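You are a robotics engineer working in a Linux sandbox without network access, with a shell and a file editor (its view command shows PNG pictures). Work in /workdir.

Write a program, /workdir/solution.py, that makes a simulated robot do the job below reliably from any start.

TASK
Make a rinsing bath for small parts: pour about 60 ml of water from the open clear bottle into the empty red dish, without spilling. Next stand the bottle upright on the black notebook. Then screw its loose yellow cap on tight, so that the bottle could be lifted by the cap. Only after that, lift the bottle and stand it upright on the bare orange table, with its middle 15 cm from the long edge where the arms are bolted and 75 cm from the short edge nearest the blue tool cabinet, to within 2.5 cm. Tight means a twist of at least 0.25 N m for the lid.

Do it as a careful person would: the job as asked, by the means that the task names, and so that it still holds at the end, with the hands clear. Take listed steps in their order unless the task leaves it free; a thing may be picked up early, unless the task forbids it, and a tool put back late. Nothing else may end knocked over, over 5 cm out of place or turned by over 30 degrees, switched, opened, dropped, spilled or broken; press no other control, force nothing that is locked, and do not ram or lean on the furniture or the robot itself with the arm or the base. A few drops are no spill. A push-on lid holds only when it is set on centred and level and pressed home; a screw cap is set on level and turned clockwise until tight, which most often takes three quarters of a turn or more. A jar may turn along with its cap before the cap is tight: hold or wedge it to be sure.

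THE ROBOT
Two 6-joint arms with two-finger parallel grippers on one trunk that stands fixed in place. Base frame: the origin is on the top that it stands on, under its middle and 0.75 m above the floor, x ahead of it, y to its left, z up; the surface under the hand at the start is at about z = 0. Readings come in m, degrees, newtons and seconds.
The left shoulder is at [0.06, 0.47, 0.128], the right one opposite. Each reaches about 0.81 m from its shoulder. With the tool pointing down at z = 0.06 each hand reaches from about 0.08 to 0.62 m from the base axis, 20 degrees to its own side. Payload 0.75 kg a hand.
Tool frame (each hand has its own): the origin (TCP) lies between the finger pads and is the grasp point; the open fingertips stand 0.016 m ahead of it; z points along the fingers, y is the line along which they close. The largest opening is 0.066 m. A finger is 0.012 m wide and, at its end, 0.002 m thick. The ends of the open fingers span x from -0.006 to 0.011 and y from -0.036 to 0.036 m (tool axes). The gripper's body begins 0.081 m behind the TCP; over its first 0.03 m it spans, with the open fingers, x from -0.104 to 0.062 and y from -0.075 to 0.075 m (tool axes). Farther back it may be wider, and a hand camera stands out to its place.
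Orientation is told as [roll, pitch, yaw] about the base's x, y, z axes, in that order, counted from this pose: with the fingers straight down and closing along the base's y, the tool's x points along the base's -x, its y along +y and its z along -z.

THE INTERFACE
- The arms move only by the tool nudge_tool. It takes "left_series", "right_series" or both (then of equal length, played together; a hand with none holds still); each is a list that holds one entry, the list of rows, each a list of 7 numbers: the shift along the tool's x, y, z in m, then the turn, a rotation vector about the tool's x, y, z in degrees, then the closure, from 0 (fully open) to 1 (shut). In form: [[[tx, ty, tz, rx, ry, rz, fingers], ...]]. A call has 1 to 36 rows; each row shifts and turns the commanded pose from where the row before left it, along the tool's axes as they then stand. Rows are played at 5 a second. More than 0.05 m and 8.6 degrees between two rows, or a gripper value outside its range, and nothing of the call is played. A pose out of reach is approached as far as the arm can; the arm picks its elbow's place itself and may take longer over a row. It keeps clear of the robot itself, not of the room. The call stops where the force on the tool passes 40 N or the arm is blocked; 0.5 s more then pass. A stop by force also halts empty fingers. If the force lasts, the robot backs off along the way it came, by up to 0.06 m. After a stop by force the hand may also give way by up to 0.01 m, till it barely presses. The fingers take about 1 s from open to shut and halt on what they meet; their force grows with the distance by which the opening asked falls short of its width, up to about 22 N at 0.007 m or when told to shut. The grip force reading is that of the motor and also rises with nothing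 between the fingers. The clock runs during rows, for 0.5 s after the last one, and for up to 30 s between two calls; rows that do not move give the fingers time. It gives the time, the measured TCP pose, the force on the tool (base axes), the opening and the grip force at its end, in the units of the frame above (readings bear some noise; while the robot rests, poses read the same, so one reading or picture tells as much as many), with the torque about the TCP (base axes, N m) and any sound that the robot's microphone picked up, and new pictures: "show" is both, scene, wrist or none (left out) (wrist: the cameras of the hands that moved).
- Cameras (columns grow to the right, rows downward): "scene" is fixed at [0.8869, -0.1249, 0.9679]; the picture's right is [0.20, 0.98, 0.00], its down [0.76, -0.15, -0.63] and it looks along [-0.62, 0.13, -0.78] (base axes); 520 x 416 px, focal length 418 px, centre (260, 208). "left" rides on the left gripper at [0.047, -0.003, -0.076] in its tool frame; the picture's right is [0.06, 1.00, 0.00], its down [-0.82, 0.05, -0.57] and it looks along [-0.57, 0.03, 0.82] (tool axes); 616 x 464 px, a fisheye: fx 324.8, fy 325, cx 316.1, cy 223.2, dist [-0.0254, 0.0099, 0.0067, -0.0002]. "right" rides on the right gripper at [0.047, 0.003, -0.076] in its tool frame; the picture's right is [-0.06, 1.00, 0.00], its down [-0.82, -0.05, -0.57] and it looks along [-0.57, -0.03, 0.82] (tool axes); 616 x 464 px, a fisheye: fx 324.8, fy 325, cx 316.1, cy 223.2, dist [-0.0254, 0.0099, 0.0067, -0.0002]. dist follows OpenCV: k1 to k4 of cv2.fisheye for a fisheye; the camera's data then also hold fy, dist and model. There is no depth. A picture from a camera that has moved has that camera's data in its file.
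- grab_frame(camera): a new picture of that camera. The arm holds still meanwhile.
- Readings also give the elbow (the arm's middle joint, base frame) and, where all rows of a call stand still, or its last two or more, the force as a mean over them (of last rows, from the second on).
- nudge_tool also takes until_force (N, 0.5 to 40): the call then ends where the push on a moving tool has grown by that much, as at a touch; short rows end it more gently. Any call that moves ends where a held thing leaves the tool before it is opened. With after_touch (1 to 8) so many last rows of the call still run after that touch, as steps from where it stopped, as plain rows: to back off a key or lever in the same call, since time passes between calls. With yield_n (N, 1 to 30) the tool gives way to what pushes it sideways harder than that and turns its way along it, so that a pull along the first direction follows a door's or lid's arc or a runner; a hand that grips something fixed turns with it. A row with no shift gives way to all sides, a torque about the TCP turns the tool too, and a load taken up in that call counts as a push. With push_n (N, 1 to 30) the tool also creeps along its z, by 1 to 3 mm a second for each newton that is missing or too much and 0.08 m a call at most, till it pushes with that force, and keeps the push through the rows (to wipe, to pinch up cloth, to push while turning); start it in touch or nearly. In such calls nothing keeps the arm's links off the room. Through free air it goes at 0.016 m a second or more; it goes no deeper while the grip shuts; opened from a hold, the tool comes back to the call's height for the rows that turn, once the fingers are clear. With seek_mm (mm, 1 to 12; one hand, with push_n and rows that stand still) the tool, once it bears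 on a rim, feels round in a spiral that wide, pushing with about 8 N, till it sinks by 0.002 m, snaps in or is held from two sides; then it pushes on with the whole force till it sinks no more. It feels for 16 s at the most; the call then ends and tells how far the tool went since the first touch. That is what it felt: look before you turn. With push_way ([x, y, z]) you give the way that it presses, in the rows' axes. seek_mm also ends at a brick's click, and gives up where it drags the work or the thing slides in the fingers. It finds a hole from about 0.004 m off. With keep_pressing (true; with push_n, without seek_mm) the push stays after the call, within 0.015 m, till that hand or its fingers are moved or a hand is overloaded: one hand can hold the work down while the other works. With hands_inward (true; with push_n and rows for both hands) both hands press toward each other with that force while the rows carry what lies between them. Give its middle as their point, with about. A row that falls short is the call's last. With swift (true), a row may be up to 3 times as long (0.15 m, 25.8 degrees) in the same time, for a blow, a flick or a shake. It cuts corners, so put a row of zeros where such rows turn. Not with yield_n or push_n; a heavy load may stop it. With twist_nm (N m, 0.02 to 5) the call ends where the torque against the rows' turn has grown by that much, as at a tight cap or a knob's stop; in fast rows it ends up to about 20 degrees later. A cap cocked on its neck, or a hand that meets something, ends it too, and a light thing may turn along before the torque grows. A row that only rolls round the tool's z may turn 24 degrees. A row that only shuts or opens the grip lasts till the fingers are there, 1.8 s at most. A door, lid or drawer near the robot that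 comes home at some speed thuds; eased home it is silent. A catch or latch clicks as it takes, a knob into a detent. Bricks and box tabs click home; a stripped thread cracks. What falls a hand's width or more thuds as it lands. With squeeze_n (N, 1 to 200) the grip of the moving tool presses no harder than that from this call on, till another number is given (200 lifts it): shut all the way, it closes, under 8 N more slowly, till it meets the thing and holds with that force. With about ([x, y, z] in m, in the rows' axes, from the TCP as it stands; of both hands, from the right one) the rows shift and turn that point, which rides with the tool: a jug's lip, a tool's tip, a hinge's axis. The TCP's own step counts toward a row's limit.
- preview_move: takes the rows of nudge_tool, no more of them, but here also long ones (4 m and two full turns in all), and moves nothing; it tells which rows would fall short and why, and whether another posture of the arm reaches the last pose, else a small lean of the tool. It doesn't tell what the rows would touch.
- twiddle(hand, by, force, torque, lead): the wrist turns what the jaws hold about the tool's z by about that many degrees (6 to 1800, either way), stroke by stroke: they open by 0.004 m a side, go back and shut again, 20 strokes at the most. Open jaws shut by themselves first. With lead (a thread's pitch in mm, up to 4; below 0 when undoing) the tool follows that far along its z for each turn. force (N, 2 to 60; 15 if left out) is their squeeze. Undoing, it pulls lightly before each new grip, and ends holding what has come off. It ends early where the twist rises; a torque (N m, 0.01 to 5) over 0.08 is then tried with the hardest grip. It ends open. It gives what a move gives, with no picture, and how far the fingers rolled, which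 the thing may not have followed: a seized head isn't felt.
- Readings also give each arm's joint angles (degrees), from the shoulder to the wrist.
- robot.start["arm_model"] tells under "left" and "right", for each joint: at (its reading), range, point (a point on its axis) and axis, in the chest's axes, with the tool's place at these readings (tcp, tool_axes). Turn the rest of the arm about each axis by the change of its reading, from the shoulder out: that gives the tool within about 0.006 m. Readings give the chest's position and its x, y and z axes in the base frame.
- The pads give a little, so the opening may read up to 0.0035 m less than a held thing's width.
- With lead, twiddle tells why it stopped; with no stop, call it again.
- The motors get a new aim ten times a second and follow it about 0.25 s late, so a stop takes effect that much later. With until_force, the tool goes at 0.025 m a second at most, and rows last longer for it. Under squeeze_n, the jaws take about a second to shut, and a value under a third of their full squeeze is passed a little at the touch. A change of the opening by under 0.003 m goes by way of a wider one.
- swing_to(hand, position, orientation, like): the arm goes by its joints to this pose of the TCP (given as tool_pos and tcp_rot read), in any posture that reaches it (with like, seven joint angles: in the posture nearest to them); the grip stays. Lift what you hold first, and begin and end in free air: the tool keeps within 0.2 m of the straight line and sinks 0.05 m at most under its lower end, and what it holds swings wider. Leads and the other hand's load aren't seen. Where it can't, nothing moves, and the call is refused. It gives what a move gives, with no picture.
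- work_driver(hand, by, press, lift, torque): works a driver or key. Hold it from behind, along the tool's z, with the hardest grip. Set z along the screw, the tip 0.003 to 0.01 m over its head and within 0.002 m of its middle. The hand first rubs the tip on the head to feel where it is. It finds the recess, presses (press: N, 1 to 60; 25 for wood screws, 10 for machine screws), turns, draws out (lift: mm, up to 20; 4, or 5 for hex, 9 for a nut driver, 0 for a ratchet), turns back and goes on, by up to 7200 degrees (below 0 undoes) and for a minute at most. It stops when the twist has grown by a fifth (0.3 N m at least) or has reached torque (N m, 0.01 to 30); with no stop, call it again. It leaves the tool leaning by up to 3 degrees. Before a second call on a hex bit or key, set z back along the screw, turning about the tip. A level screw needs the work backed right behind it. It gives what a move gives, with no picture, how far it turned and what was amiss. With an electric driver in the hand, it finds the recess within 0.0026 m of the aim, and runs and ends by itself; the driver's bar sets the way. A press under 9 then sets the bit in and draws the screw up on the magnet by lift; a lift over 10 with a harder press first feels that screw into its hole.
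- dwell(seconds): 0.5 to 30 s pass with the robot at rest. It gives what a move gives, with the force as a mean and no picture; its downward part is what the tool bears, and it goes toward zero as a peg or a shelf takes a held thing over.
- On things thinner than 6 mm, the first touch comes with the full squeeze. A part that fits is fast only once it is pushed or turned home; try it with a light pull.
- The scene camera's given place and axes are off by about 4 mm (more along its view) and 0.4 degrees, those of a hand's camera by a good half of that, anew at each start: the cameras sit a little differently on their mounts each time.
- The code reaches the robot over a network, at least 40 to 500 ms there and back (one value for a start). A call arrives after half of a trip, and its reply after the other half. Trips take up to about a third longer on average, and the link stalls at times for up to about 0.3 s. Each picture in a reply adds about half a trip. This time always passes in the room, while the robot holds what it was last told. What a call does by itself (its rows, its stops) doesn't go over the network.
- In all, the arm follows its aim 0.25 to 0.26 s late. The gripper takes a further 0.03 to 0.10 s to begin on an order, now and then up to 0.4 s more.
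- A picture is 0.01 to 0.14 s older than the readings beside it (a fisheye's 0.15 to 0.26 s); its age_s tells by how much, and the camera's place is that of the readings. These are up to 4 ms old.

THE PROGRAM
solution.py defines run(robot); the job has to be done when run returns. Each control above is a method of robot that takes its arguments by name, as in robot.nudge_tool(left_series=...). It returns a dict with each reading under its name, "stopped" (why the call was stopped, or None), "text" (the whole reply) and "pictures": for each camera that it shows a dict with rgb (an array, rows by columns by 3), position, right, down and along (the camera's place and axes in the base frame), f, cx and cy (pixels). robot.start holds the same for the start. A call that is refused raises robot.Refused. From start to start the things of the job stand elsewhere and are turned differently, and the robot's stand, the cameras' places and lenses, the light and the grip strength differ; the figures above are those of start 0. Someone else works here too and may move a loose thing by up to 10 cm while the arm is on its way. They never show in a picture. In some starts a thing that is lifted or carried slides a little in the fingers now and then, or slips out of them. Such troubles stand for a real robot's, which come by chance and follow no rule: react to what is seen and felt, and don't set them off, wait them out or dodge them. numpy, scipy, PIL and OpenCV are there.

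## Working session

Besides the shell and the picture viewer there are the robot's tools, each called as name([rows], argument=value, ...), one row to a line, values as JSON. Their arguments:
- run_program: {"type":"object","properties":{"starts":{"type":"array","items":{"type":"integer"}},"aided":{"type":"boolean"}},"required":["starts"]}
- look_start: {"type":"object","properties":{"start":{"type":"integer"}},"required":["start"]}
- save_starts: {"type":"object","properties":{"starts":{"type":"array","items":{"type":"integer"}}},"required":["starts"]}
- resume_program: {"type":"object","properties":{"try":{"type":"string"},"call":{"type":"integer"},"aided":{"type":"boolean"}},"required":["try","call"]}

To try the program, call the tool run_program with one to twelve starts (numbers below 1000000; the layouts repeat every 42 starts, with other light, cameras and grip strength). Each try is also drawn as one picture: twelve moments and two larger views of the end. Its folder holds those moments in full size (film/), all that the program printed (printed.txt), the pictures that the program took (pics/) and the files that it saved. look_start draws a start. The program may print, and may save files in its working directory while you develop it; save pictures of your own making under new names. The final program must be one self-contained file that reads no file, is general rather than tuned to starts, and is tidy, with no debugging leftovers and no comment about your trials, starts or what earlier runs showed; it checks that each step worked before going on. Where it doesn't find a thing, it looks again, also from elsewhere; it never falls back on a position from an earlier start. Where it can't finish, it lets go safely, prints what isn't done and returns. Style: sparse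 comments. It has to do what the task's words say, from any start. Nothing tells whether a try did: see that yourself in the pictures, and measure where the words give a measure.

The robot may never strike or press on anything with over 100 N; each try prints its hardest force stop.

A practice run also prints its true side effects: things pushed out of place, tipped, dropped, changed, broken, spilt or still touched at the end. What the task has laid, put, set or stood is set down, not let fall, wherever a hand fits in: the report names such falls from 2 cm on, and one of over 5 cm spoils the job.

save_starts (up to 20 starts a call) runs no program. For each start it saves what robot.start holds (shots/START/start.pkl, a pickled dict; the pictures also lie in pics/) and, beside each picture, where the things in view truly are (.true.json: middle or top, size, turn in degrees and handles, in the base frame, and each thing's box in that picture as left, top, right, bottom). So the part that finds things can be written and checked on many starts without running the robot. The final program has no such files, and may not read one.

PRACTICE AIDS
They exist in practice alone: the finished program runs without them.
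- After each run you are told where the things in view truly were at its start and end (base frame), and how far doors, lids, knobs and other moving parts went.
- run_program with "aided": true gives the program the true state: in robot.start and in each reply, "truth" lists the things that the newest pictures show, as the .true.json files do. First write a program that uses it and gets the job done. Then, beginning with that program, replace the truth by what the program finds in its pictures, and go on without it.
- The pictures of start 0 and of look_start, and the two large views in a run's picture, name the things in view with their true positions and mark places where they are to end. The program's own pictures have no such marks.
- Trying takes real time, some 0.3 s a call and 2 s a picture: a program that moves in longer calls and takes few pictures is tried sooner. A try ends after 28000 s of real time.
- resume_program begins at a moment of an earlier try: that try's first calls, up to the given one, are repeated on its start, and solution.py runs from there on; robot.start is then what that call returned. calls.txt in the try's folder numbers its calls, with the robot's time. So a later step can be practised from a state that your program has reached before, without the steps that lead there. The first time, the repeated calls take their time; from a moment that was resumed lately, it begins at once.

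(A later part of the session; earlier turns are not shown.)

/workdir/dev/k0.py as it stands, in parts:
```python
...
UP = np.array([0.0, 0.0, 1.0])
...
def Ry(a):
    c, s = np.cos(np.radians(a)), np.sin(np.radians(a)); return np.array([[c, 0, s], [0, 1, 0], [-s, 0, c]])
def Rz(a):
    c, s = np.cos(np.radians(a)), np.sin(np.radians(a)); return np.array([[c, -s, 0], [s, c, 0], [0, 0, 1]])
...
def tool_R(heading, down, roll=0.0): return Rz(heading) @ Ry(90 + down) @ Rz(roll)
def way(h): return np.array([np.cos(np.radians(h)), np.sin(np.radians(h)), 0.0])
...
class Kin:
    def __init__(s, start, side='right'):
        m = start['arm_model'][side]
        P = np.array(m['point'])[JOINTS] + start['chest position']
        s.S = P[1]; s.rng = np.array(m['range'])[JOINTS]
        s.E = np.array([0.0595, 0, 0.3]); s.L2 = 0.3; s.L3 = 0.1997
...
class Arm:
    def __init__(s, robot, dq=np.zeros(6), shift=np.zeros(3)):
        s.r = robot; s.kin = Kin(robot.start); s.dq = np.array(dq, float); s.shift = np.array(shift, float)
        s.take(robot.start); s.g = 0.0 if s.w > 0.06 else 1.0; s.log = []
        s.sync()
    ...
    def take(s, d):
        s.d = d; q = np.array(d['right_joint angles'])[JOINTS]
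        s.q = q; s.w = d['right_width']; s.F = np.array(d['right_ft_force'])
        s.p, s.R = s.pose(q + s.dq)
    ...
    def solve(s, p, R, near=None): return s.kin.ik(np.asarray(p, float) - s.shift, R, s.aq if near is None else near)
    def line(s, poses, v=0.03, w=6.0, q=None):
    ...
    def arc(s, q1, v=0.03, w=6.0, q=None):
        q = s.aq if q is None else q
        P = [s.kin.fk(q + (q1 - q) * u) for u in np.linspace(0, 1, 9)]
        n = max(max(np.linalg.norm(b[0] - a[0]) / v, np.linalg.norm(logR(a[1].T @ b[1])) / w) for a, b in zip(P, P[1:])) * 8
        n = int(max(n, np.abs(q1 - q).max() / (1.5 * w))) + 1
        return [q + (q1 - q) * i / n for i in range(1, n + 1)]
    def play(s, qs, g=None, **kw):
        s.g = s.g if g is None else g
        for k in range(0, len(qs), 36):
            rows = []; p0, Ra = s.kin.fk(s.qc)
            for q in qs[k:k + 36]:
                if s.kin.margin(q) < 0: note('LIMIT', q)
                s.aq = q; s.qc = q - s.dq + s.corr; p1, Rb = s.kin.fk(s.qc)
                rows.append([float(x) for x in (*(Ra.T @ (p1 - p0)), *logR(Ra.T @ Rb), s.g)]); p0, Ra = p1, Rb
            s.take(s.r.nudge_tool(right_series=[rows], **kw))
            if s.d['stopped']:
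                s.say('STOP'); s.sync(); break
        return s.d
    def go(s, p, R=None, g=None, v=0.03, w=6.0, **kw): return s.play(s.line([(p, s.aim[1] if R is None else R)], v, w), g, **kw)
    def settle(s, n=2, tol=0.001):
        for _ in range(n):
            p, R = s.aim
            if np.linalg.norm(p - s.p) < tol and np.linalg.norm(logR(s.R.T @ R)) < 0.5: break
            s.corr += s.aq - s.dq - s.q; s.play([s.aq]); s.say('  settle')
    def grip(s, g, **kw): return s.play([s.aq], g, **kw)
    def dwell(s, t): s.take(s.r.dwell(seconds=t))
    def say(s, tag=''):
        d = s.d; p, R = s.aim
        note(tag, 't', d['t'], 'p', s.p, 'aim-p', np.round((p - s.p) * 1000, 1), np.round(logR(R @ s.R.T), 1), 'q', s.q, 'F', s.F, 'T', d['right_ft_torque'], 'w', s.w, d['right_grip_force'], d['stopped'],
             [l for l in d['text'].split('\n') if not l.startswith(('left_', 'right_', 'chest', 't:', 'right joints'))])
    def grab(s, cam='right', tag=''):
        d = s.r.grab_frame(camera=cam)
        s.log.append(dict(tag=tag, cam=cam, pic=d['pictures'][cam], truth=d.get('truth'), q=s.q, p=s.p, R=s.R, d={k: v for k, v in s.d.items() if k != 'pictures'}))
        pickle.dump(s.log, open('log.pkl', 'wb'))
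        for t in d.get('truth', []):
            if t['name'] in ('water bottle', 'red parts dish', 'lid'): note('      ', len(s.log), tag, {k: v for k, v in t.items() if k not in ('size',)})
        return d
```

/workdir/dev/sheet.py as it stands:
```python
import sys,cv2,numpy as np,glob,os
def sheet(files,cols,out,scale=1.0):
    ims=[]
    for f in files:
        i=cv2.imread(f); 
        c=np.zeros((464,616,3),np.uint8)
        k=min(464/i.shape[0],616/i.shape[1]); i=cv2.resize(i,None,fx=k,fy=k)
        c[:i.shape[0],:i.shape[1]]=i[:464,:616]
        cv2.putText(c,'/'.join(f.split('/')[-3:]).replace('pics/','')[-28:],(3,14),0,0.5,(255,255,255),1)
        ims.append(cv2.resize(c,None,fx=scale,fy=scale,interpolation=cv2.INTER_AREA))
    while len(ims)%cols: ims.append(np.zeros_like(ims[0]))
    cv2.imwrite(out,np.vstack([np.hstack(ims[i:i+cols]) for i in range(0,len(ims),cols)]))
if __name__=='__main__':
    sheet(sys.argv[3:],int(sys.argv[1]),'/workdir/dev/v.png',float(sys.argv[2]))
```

View /workdir/dev/v.png

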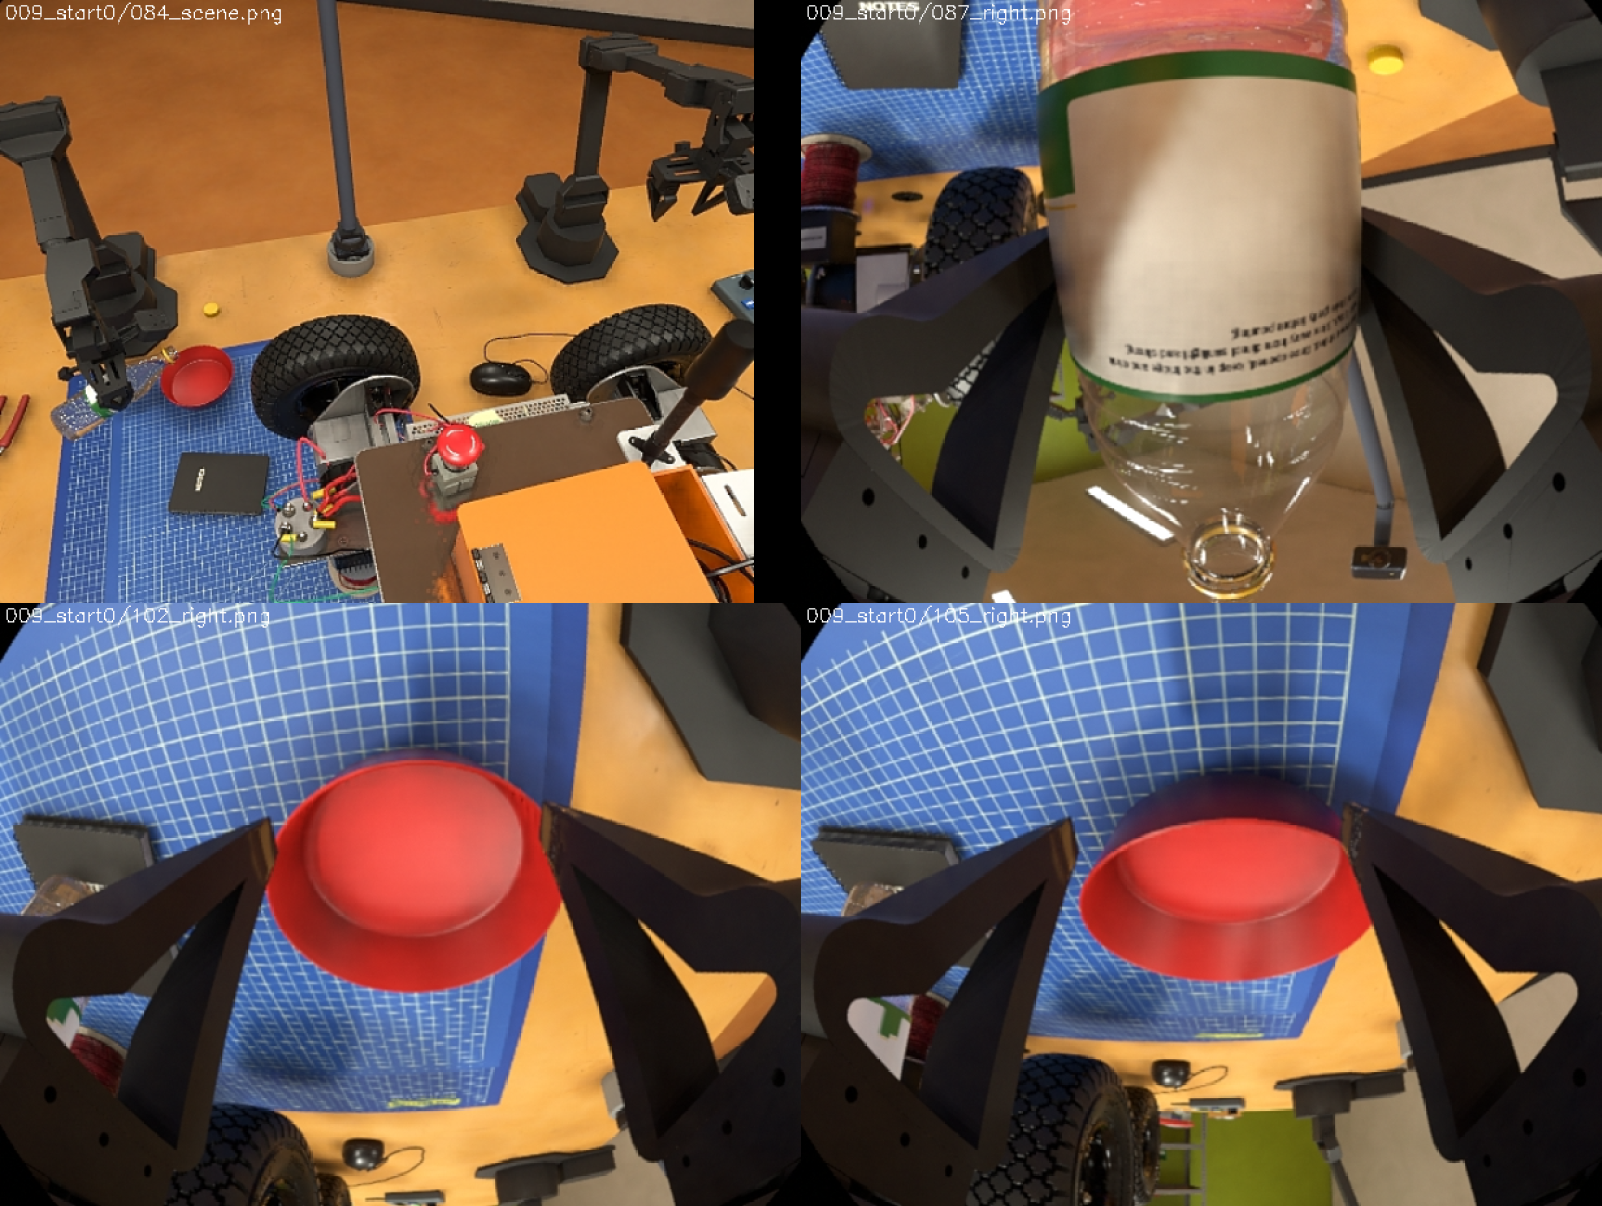

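```bash
cd /workdir; cat > dev/crop.py <<'EOF'
import sys,cv2,numpy as np
# crop.py cols scale x0 y0 x1 y1 files
cols=int(sys.argv[1]); k=float(sys.argv[2]); x0,y0,x1,y1=map(int,sys.argv[3:7]); ims=[]
for f in sys.argv[7:]:
    i=cv2.resize(cv2.imread(f)[y0:y1,x0:x1],None,fx=k,fy=k,interpolation=cv2.INTER_CUBIC)
    cv2.putText(i,'/'.join(f.split('/')[-3:]).replace('pics/','')[-24:],(3,14),0,0.5,(255,255,255),1); ims.append(i)
while len(ims)%cols: ims.append(np.zeros_like(ims[0]))
cv2.imwrite('/workdir/dev/v.png',np.vstack([np.hstack(ims[i:i+cols]) for i in range(0,len(ims),cols)]))
EOF
P=runs/009_start0/pics; python dev/crop.py 3 2.5 200 270 450 464 $P/032_right.png $P/048_right.png $P/063_right.png $P/073_right.png $P/078_right.png $P/083_right.png
```

```text
(no output)
```

View /workdir/dev/v.png

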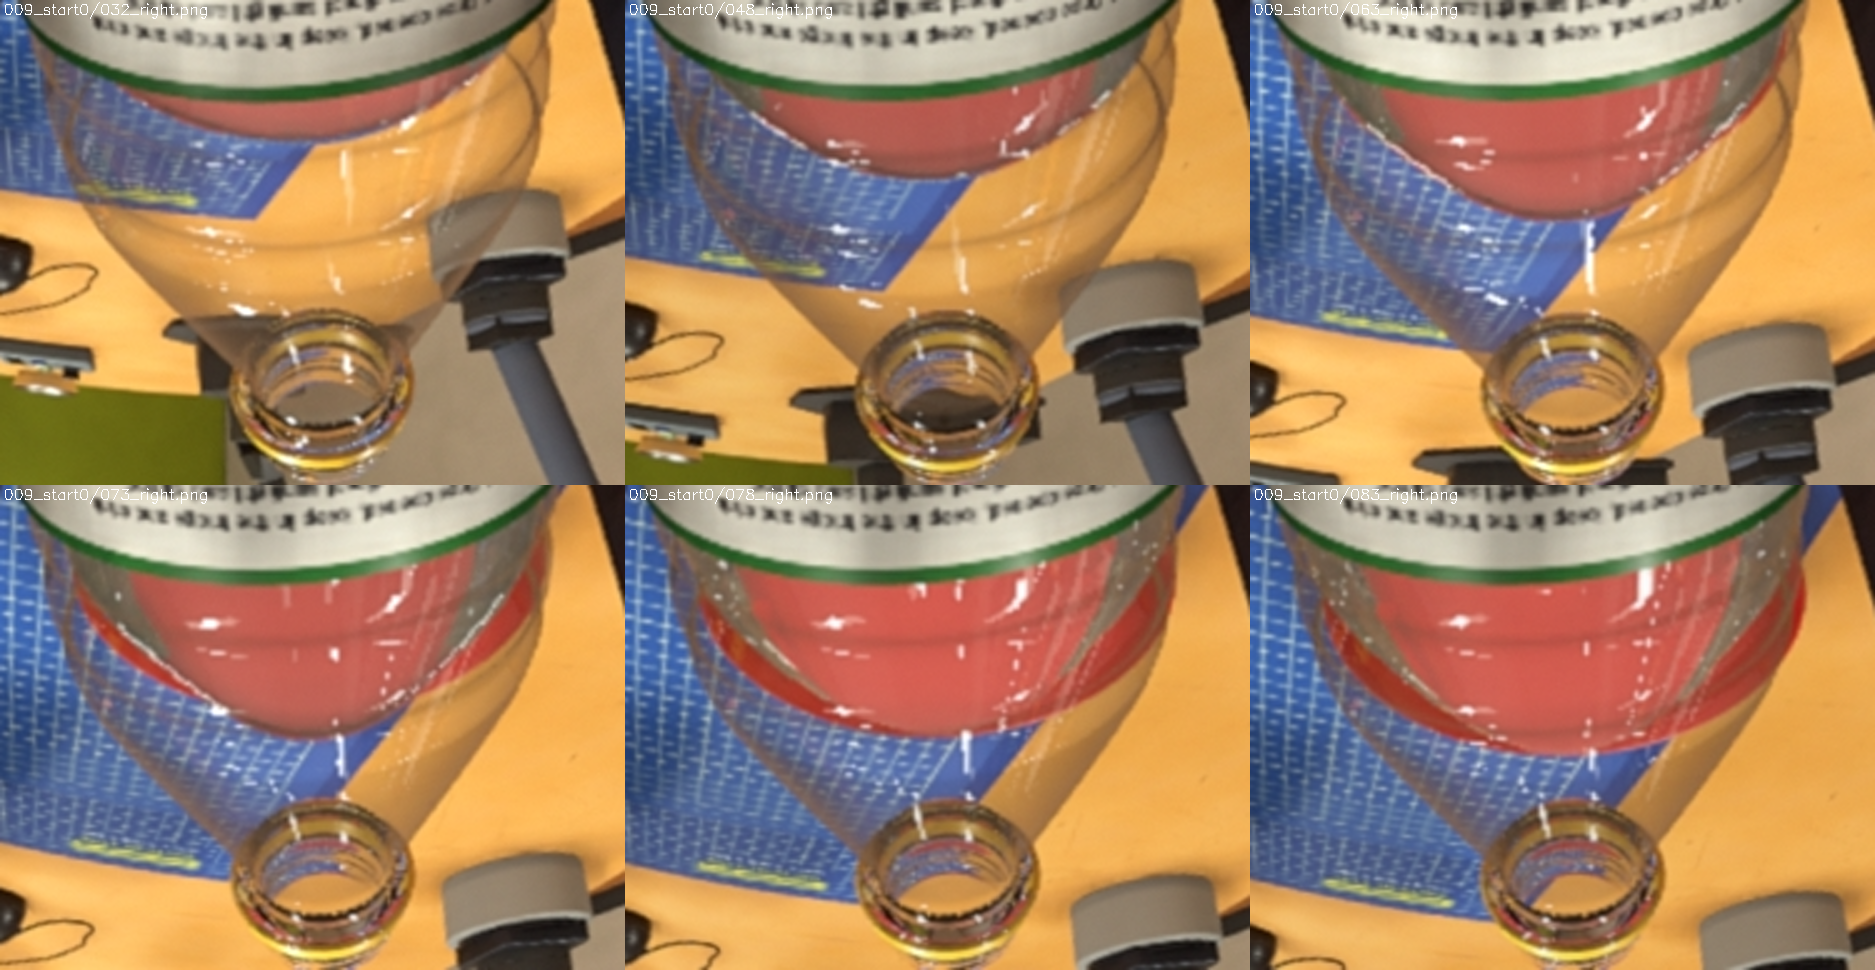

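```bash
cd /workdir; python - <<'EOF'
s=open('dev/k0.py').read()
s=s.replace("def __init__(s, robot, dq=np.zeros(6), shift=np.zeros(3)):\n        s.r = robot; s.kin = Kin(robot.start);","def __init__(s, robot, dq=np.zeros(6), shift=np.zeros(3), side='right'):\n        s.side = side; s.r = robot; s.kin = Kin(robot.start, side);")
s=s.replace("d['right_joint angles']","d[s.side + '_joint angles']").replace("d['right_width']","d[s.side + '_width']").replace("d['right_ft_force']","d[s.side + '_ft_force']").replace("s.r.nudge_tool(right_series=[rows], **kw)","s.r.nudge_tool(**{s.side + '_series': [rows]}, **kw)")
open('dev/k0.py','w').write(s)
EOF
cat > dev/exp5.py <<'EOF'

def pour_pose(lip, psi, tilt, D, gz):
    R = tool_R(psi, D + tilt); b = Rz(psi) @ Ry(tilt) @ UP; low = Rz(psi) @ Ry(tilt) @ [1, 0, 0]
    return lip - b * (0.213 - gz) - low * 0.011, R
def run(robot):
    a = Arm(robot, [0, 0.25, -0.79, -0.24, 2.7, -0.96], [0.0059, -0.0012, -0.0018])
    l = Arm(robot, side='left')
    b = np.array([0.052, -0.217, 0.0]); psi = 130; D = 15; gz = 0.10
    dish = np.array([0.252, -0.325, 0.0])
    a.play(a.arc(a.solve(dish + [0, -0.07, 0.1], tool_R(90, 85)))); a.grab(tag='dish')
    a.go(dish + [0, -0.09, 0.07], tool_R(90, 70)); a.grab(tag='dish')
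    a.go(dish + [0, -0.07, 0.2], tool_R(90, 70))
    q = a.solve(b - way(psi) * 0.04 + UP * 0.19, tool_R(psi, D), np.array([40, -20, 150, 90, 80, -120.]))
    q1 = a.solve(b - way(psi) * 0.10 + UP * 0.27, tool_R(psi, 30), q)
    a.play(a.arc(q1))
    a.go(b - way(psi) * 0.04 + UP * 0.19, tool_R(psi, D)); a.settle()
    a.go(b + UP * 0.18, v=0.01); a.settle()
    a.go(b + UP * 0.145, v=0.008); a.settle(2)
    a.go(b + UP * gz, v=0.006)
    a.grip(1)
    a.go(b + UP * (gz + 0.08), v=0.01); a.settle()
    psi = 110
    lip = dish - way(psi) * 0.015 + UP * 0.11
    p, R = pour_pose(lip, psi, 80, D, gz)
    ps = [(np.r_[p[:2], 0.19], tool_R(psi, D + 20))]
    at = lambda t: pour_pose(lip + UP * 0.213 * (np.cos(np.radians(t)) - np.cos(np.radians(78))) * (1 if t < 78 else 0.3), psi, t, D, gz)
    for t in (40, 55, 62, 70): ps.append(at(t))
    a.play(a.line(ps, 0.015, 3)); a.settle(); a.grab(tag='t70')
    l.play(l.arc(l.solve([0.2, -0.05, 0.3], tool_R(-80, 70))))
    l.go([0.19, -0.16, 0.14], tool_R(-75, 55)); l.say('left')
    a.grab('left')
    for t in np.arange(76, 88.1, 1.0):
        a.go(*at(t), w=1); a.say(f'tilt {t:.1f}'); a.grab('left')
        a.dwell(3); a.say('dwell'); a.grab(tag=f'r{t}b'); a.grab('left')
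    a.grab('scene')
    a.play(a.line(ps[-1:], 0.015, 3)); a.settle(); a.grab(tag='t70'); a.grab('left')
    l.go([0.2, -0.05, 0.3], tool_R(-80, 70))
    a.play(a.line(ps[::-1], 0.015, 3)); a.say('up'); a.grab(tag='up')
    nb = np.array([0.454, -0.32, 0.019]); psi = 80
    a.go(nb + UP * (gz + 0.04), tool_R(psi, D), v=0.015, w=3); a.settle(); a.grab(tag='over nb')
    a.go(nb + UP * (gz - 0.004), v=0.003); a.say('set')
    a.grip(0); a.say('open')
    a.go(nb + UP * 0.19, v=0.008); a.say('off'); a.go(nb - way(psi) * 0.06 + UP * 0.21)
    a.go(dish + [0, -0.07, 0.1], tool_R(90, 85)); a.grab(tag='dish')
    a.go(dish + [0, -0.09, 0.07], tool_R(90, 70)); a.grab(tag='dish')
EOF
cat dev/k0.py dev/exp5.py > solution.py
```

```text
(no output)
```

run_program(starts=[0], aided=true)

```text
start 0: the program ran to its end; ended at 189 s after 112 calls; force stops 0; side effects: none; picture: runs/010_start0/film.png
truly, at the start (base frame, m): water bottle middle [0.052, -0.217, 0.107], turned 144.0 degrees; red parts dish middle [0.252, -0.325, 0.023], turned -112.0 degrees; notebook middle [0.454, -0.299, 0.013], turned 166.0 degrees; table front strip top [0.04, 0.15, 0.0], turned -90.0 degrees; front port wheel middle [0.455, 0.376, 0.144], turned to -0.0 degrees (shut 0.0, open 360.0); mouse cord middle [0.387, 0.45, 0.006]; mouse scroll wheel middle [0.365, 0.244, 0.025], turned to 0.0 degrees (shut 0.0, open 360.0); rear port wheel middle [0.404, -0.09, 0.178], turned to -0.0 degrees (shut 0.0, open 360.0); lid middle [0.08, -0.3, 0.007], turned -90.0 degrees; pendant reverse key middle [0.306, 0.741, 0.033], slid to -0.0 (shut 0.0, open 0.002); pliers middle [0.29, -0.678, 0.008], turned -10.0 degrees; computer mouse middle [0.357, 0.213, 0.019],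 turned -106.0 degrees; small cutting mat middle [0.49, -0.276, 0.005], turned -89.0 degrees; pendant power knob middle [0.258, 0.764, 0.037], turned to 0.0 degrees (shut 0.0, open 90.0); pendant spin key middle [0.302, 0.77, 0.033], slid to -0.0 (shut 0.0, open 0.002); deck screw middle [0.609, 0.173, 0.347], turned -90.0 degrees
truly, at the end (base frame, m): water bottle middle [0.458, -0.312, 0.125], turned 94.0 degrees; red parts dish middle [0.252, -0.325, 0.023], turned -112.0 degrees; notebook middle [0.454, -0.299, 0.013], turned 166.0 degrees; table front strip top [0.04, 0.15, 0.0], turned -90.0 degrees; lid middle [0.08, -0.3, 0.007], turned -90.0 degrees; rear port wheel middle [0.404, -0.09, 0.178], turned to -0.0 degrees (shut 0.0, open 360.0); pliers middle [0.29, -0.678, 0.008], turned -10.0 degrees; small cutting mat middle [0.49, -0.276, 0.005], turned -89.0 degrees; marker pen middle [0.27, -0.755, 0.009], turned -6.0 degrees; computer mouse middle [0.357, 0.213, 0.019], turned -106.0 degrees; large cutting mat middle [0.625, -0.259, 0.002], turned -89.0 degrees; deck screw middle [0.609, -0.012, 0.347], turned -90.0 degrees; battery pack middle [0.47, -0.77, 0.024], turned -80.0 degrees; insulating tape middle [0.25, -0.83, 0.01], turned -90.0 degrees
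truly, parts that move: front port wheel turns from 0 (shut) to 360 (open) degrees: -0 at the start, -0 to -0 on the way, -0 at the end; mouse scroll wheel turns from 0 (shut) to 360 (open) degrees: 0 at the start, 0 to 0 on the way, 0 at the end; rear port wheel turns from 0 (shut) to 360 (open) degrees: -0 at the start, -0 to -0 on the way, -0 at the end; pendant reverse key slides from 0 (shut) to 2 (open) mm: -0 at the start, -0 to -0 on the way, -0 at the end; pendant power knob turns from 0 (shut) to 90 (open) degrees: 0 at the start, 0 to 0 on the way, 0 at the end; pendant spin key slides from 0 (shut) to 2 (open) mm: -0 at the start, -0 to -0 on the way, -0 at the end; pendant forward key slides from 0 (shut) to 2 (open) mm: -0 at the start, -0 to -0 on the way, -0 at the end; battery isolator knob turns from 0 (shut) to 90 (open) degrees: 90 at the start, 90 to 90 on the way, 90 at the end
```

```bash
cd /workdir; grep "water bottle" runs/010_start0/notes.txt | grep " r[78]" | cut -c1-130; grep -v "\[\]$" runs/010_start0/notes.txt | grep -v "'name'" | cut -c1-300; P=runs/010_start0/pics; L=($(ls $P/*_left.png)); echo ${#L[@]}; python dev/sheet.py 3 1 ${L[1]} ${L[9]} ${L[13]} ${L[17]} ${L[19]} ${L[21]} ${L[23]} ${L[26]} ${L[28]}
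```

```text
       6 r76.0b {'name': 'water bottle', 'centre': [0.291, -0.438, 0.101], 'yaw': 152.0, 'tilt': 74, 'foot_top_z': [0.034, 0.167]}
       9 r77.0b {'name': 'water bottle', 'centre': [0.291, -0.439, 0.1], 'yaw': 154.0, 'tilt': 75, 'foot_top_z': [0.035, 0.164]}
       12 r78.0b {'name': 'water bottle', 'centre': [0.292, -0.439, 0.099], 'yaw': 155.0, 'tilt': 76, 'foot_top_z': [0.036, 0.161]
       15 r79.0b {'name': 'water bottle', 'centre': [0.292, -0.439, 0.099], 'yaw': 158.0, 'tilt': 77, 'foot_top_z': [0.038, 0.16]}
       18 r80.0b {'name': 'water bottle', 'centre': [0.292, -0.44, 0.099], 'yaw': 159.0, 'tilt': 78, 'foot_top_z': [0.039, 0.159]}
       21 r81.0b {'name': 'water bottle', 'centre': [0.292, -0.44, 0.099], 'yaw': 162.0, 'tilt': 79, 'foot_top_z': [0.041, 0.157]}
       24 r82.0b {'name': 'water bottle', 'centre': [0.292, -0.44, 0.099], 'yaw': 163.0, 'tilt': 80, 'foot_top_z': [0.042, 0.156]}
       27 r83.0b {'name': 'water bottle', 'centre': [0.292, -0.44, 0.1], 'yaw': 167.0, 'tilt': 81, 'foot_top_z': [0.046, 0.155]}
       30 r84.0b {'name': 'water bottle', 'centre': [0.292, -0.44, 0.101], 'yaw': 169.0, 'tilt': 82, 'foot_top_z': [0.048, 0.154]}
       33 r85.0b {'name': 'water bottle', 'centre': [0.292, -0.44, 0.102], 'yaw': 172.0, 'tilt': 83, 'foot_top_z': [0.051, 0.153]}
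       36 r86.0b {'name': 'water bottle', 'centre': [0.293, -0.44, 0.103], 'yaw': 175.0, 'tilt': 84, 'foot_top_z': [0.054, 0.153]}
       39 r87.0b {'name': 'water bottle', 'centre': [0.292, -0.44, 0.104], 'yaw': 178.0, 'tilt': 85, 'foot_top_z': [0.056, 0.152]}
       42 r88.0b {'name': 'water bottle', 'centre': [0.293, -0.44, 0.105], 'yaw': -178.0, 'tilt': 86, 'foot_top_z': [0.059, 0.151]
left t 54.5 p [0.1912 1.0955 0.1333] aim-p [   -1.2 -1255.5     6.7] [   1.1   -1.8 -150.2] q [79.  37.6 58.1 -3.5 50.8  4.9] F [ 0.7 -0.9  4.7] T [0.17, 0.17, -0.03] w 0.0658 21.8 None ["left joints allow a turn about the tool's z of: [180.0, -170.0]"]
29
```

View /workdir/dev/v.png

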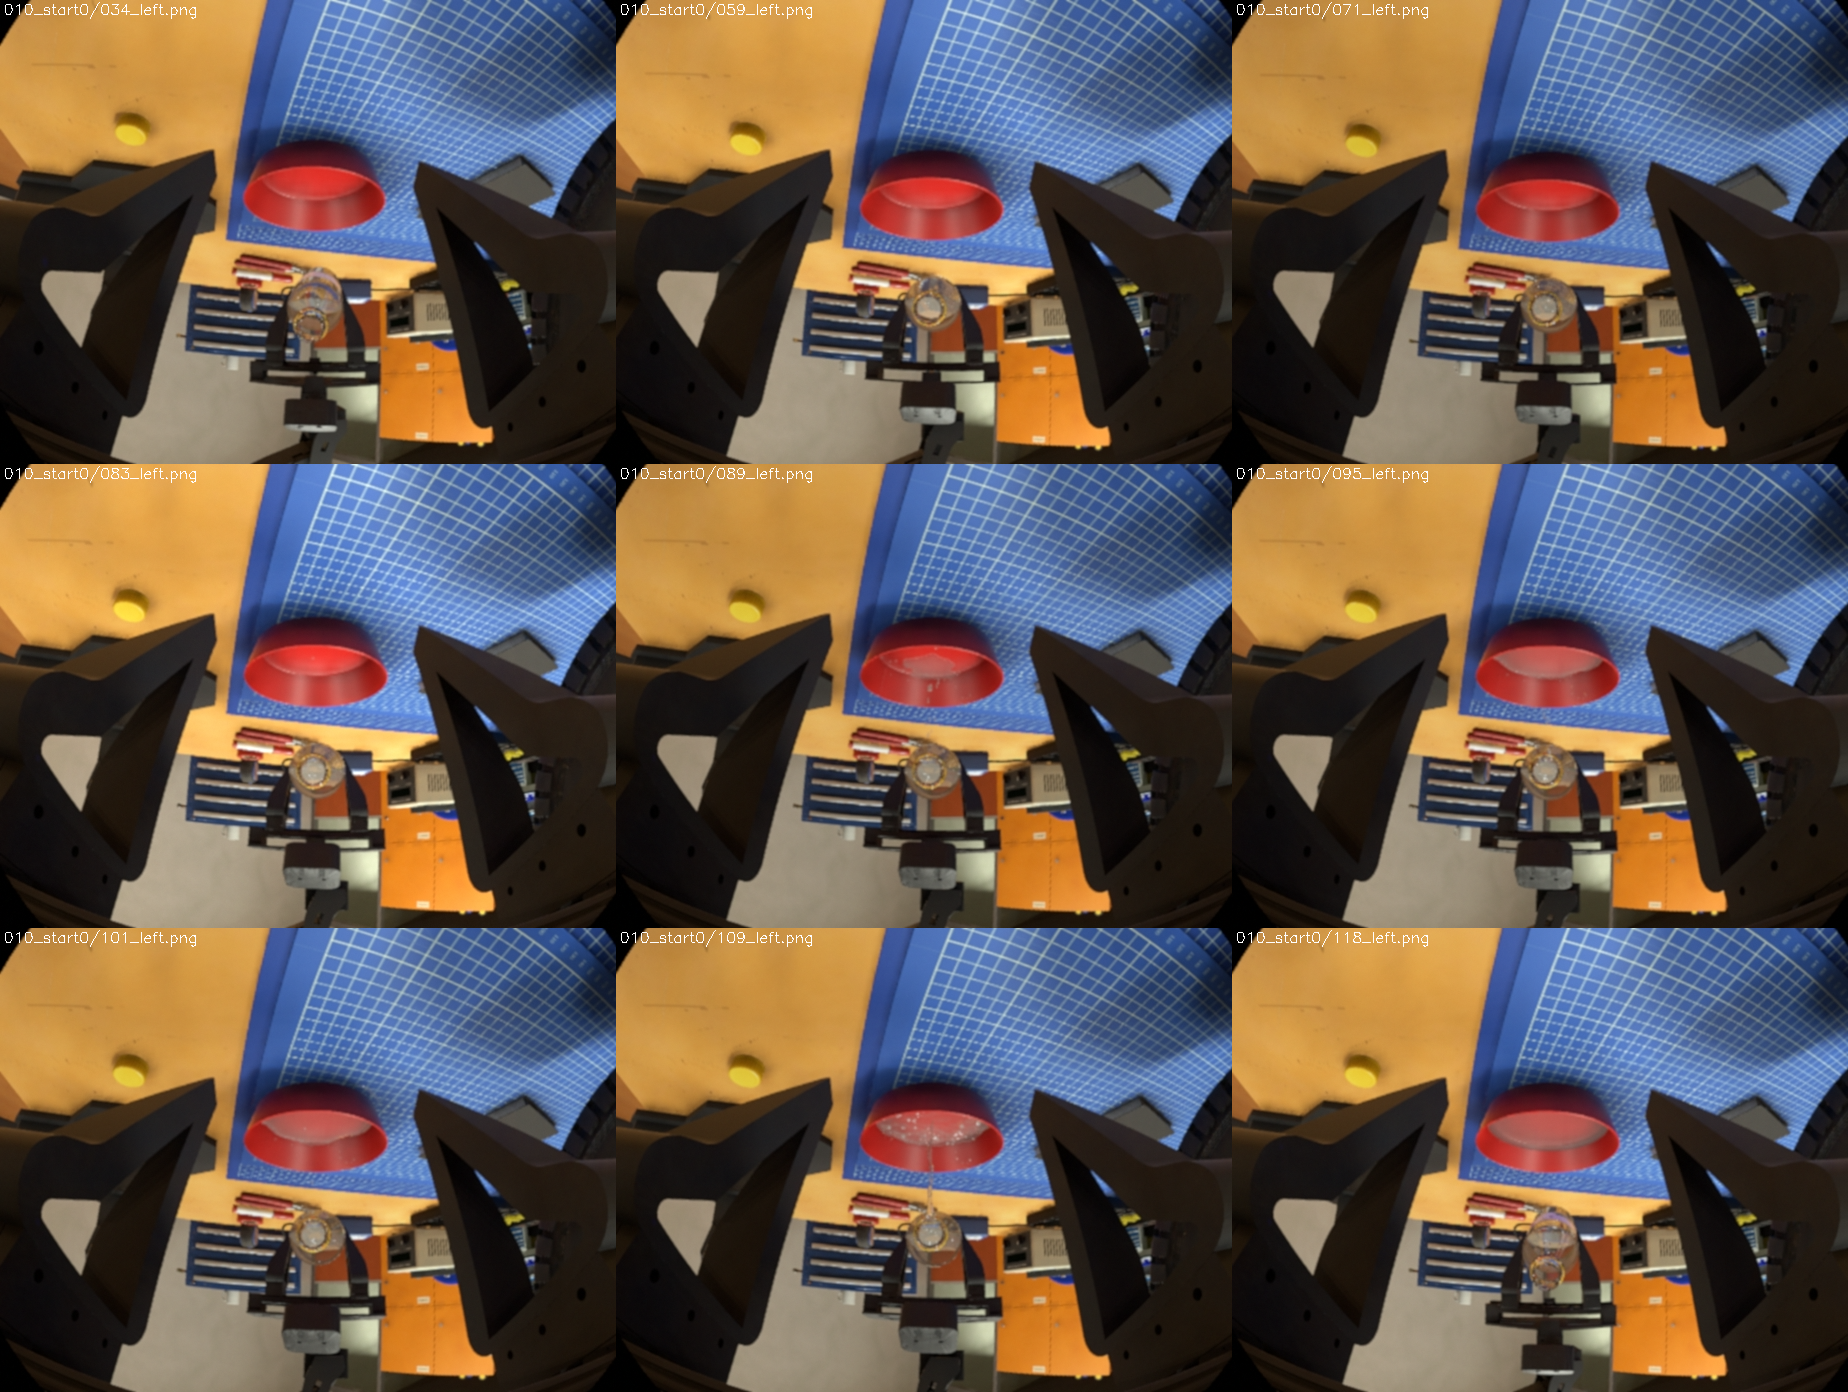

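```bash
cd /workdir; P=runs/010_start0/pics; L=($(ls $P/*_left.png)); python dev/crop.py 4 2.8 235 140 400 330 ${L[@]:17:12}
```

```text
(no output)
```

View /workdir/dev/v.png

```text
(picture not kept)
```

```bash
cd /workdir; P=runs/010_start0/pics; L=($(ls $P/*_right.png)); n=${#L[@]}; python dev/crop.py 2 3.5 195 110 465 310 ${L[1]} ${L[2]} ${L[n-2]} ${L[n-1]}; cp dev/v.png dev/v2.png; echo ${L[@]}; grep -n "" runs/010_start0/calls.txt | sed -n 85,100p | cut -c1-100
```

```text
runs/010_start0/pics/000_right.png runs/010_start0/pics/002_right.png runs/010_start0/pics/005_right.png runs/010_start0/pics/030_right.png runs/010_start0/pics/039_right.png runs/010_start0/pics/046_right.png runs/010_start0/pics/052_right.png runs/010_start0/pics/058_right.png runs/010_start0/pics/064_right.png runs/010_start0/pics/070_right.png runs/010_start0/pics/076_right.png runs/010_start0/pics/082_right.png runs/010_start0/pics/088_right.png runs/010_start0/pics/094_right.png runs/010_start0/pics/100_right.png runs/010_start0/pics/106_right.png runs/010_start0/pics/111_right.png runs/010_start0/pics/117_right.png runs/010_start0/pics/122_right.png runs/010_start0/pics/126_right.png runs/010_start0/pics/134_right.png runs/010_start0/pics/136_right.png
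85:85 142.6 s dwell
86:86 143.1 s grab_frame
87:87 143.8 s grab_frame
88:88 145.3 s nudge_tool
89:89 145.8 s grab_frame
90:90 150.0 s dwell
91:91 150.5 s grab_frame
92:92 151.2 s grab_frame
93:93 151.9 s grab_frame
94:94 154.5 s nudge_tool
95:95 155.8 s nudge_tool
96:96 156.3 s grab_frame
97:97 157.0 s grab_frame
98:98 159.7 s nudge_tool
99:99 164.5 s nudge_tool
100:100 165.0 s grab_frame
```

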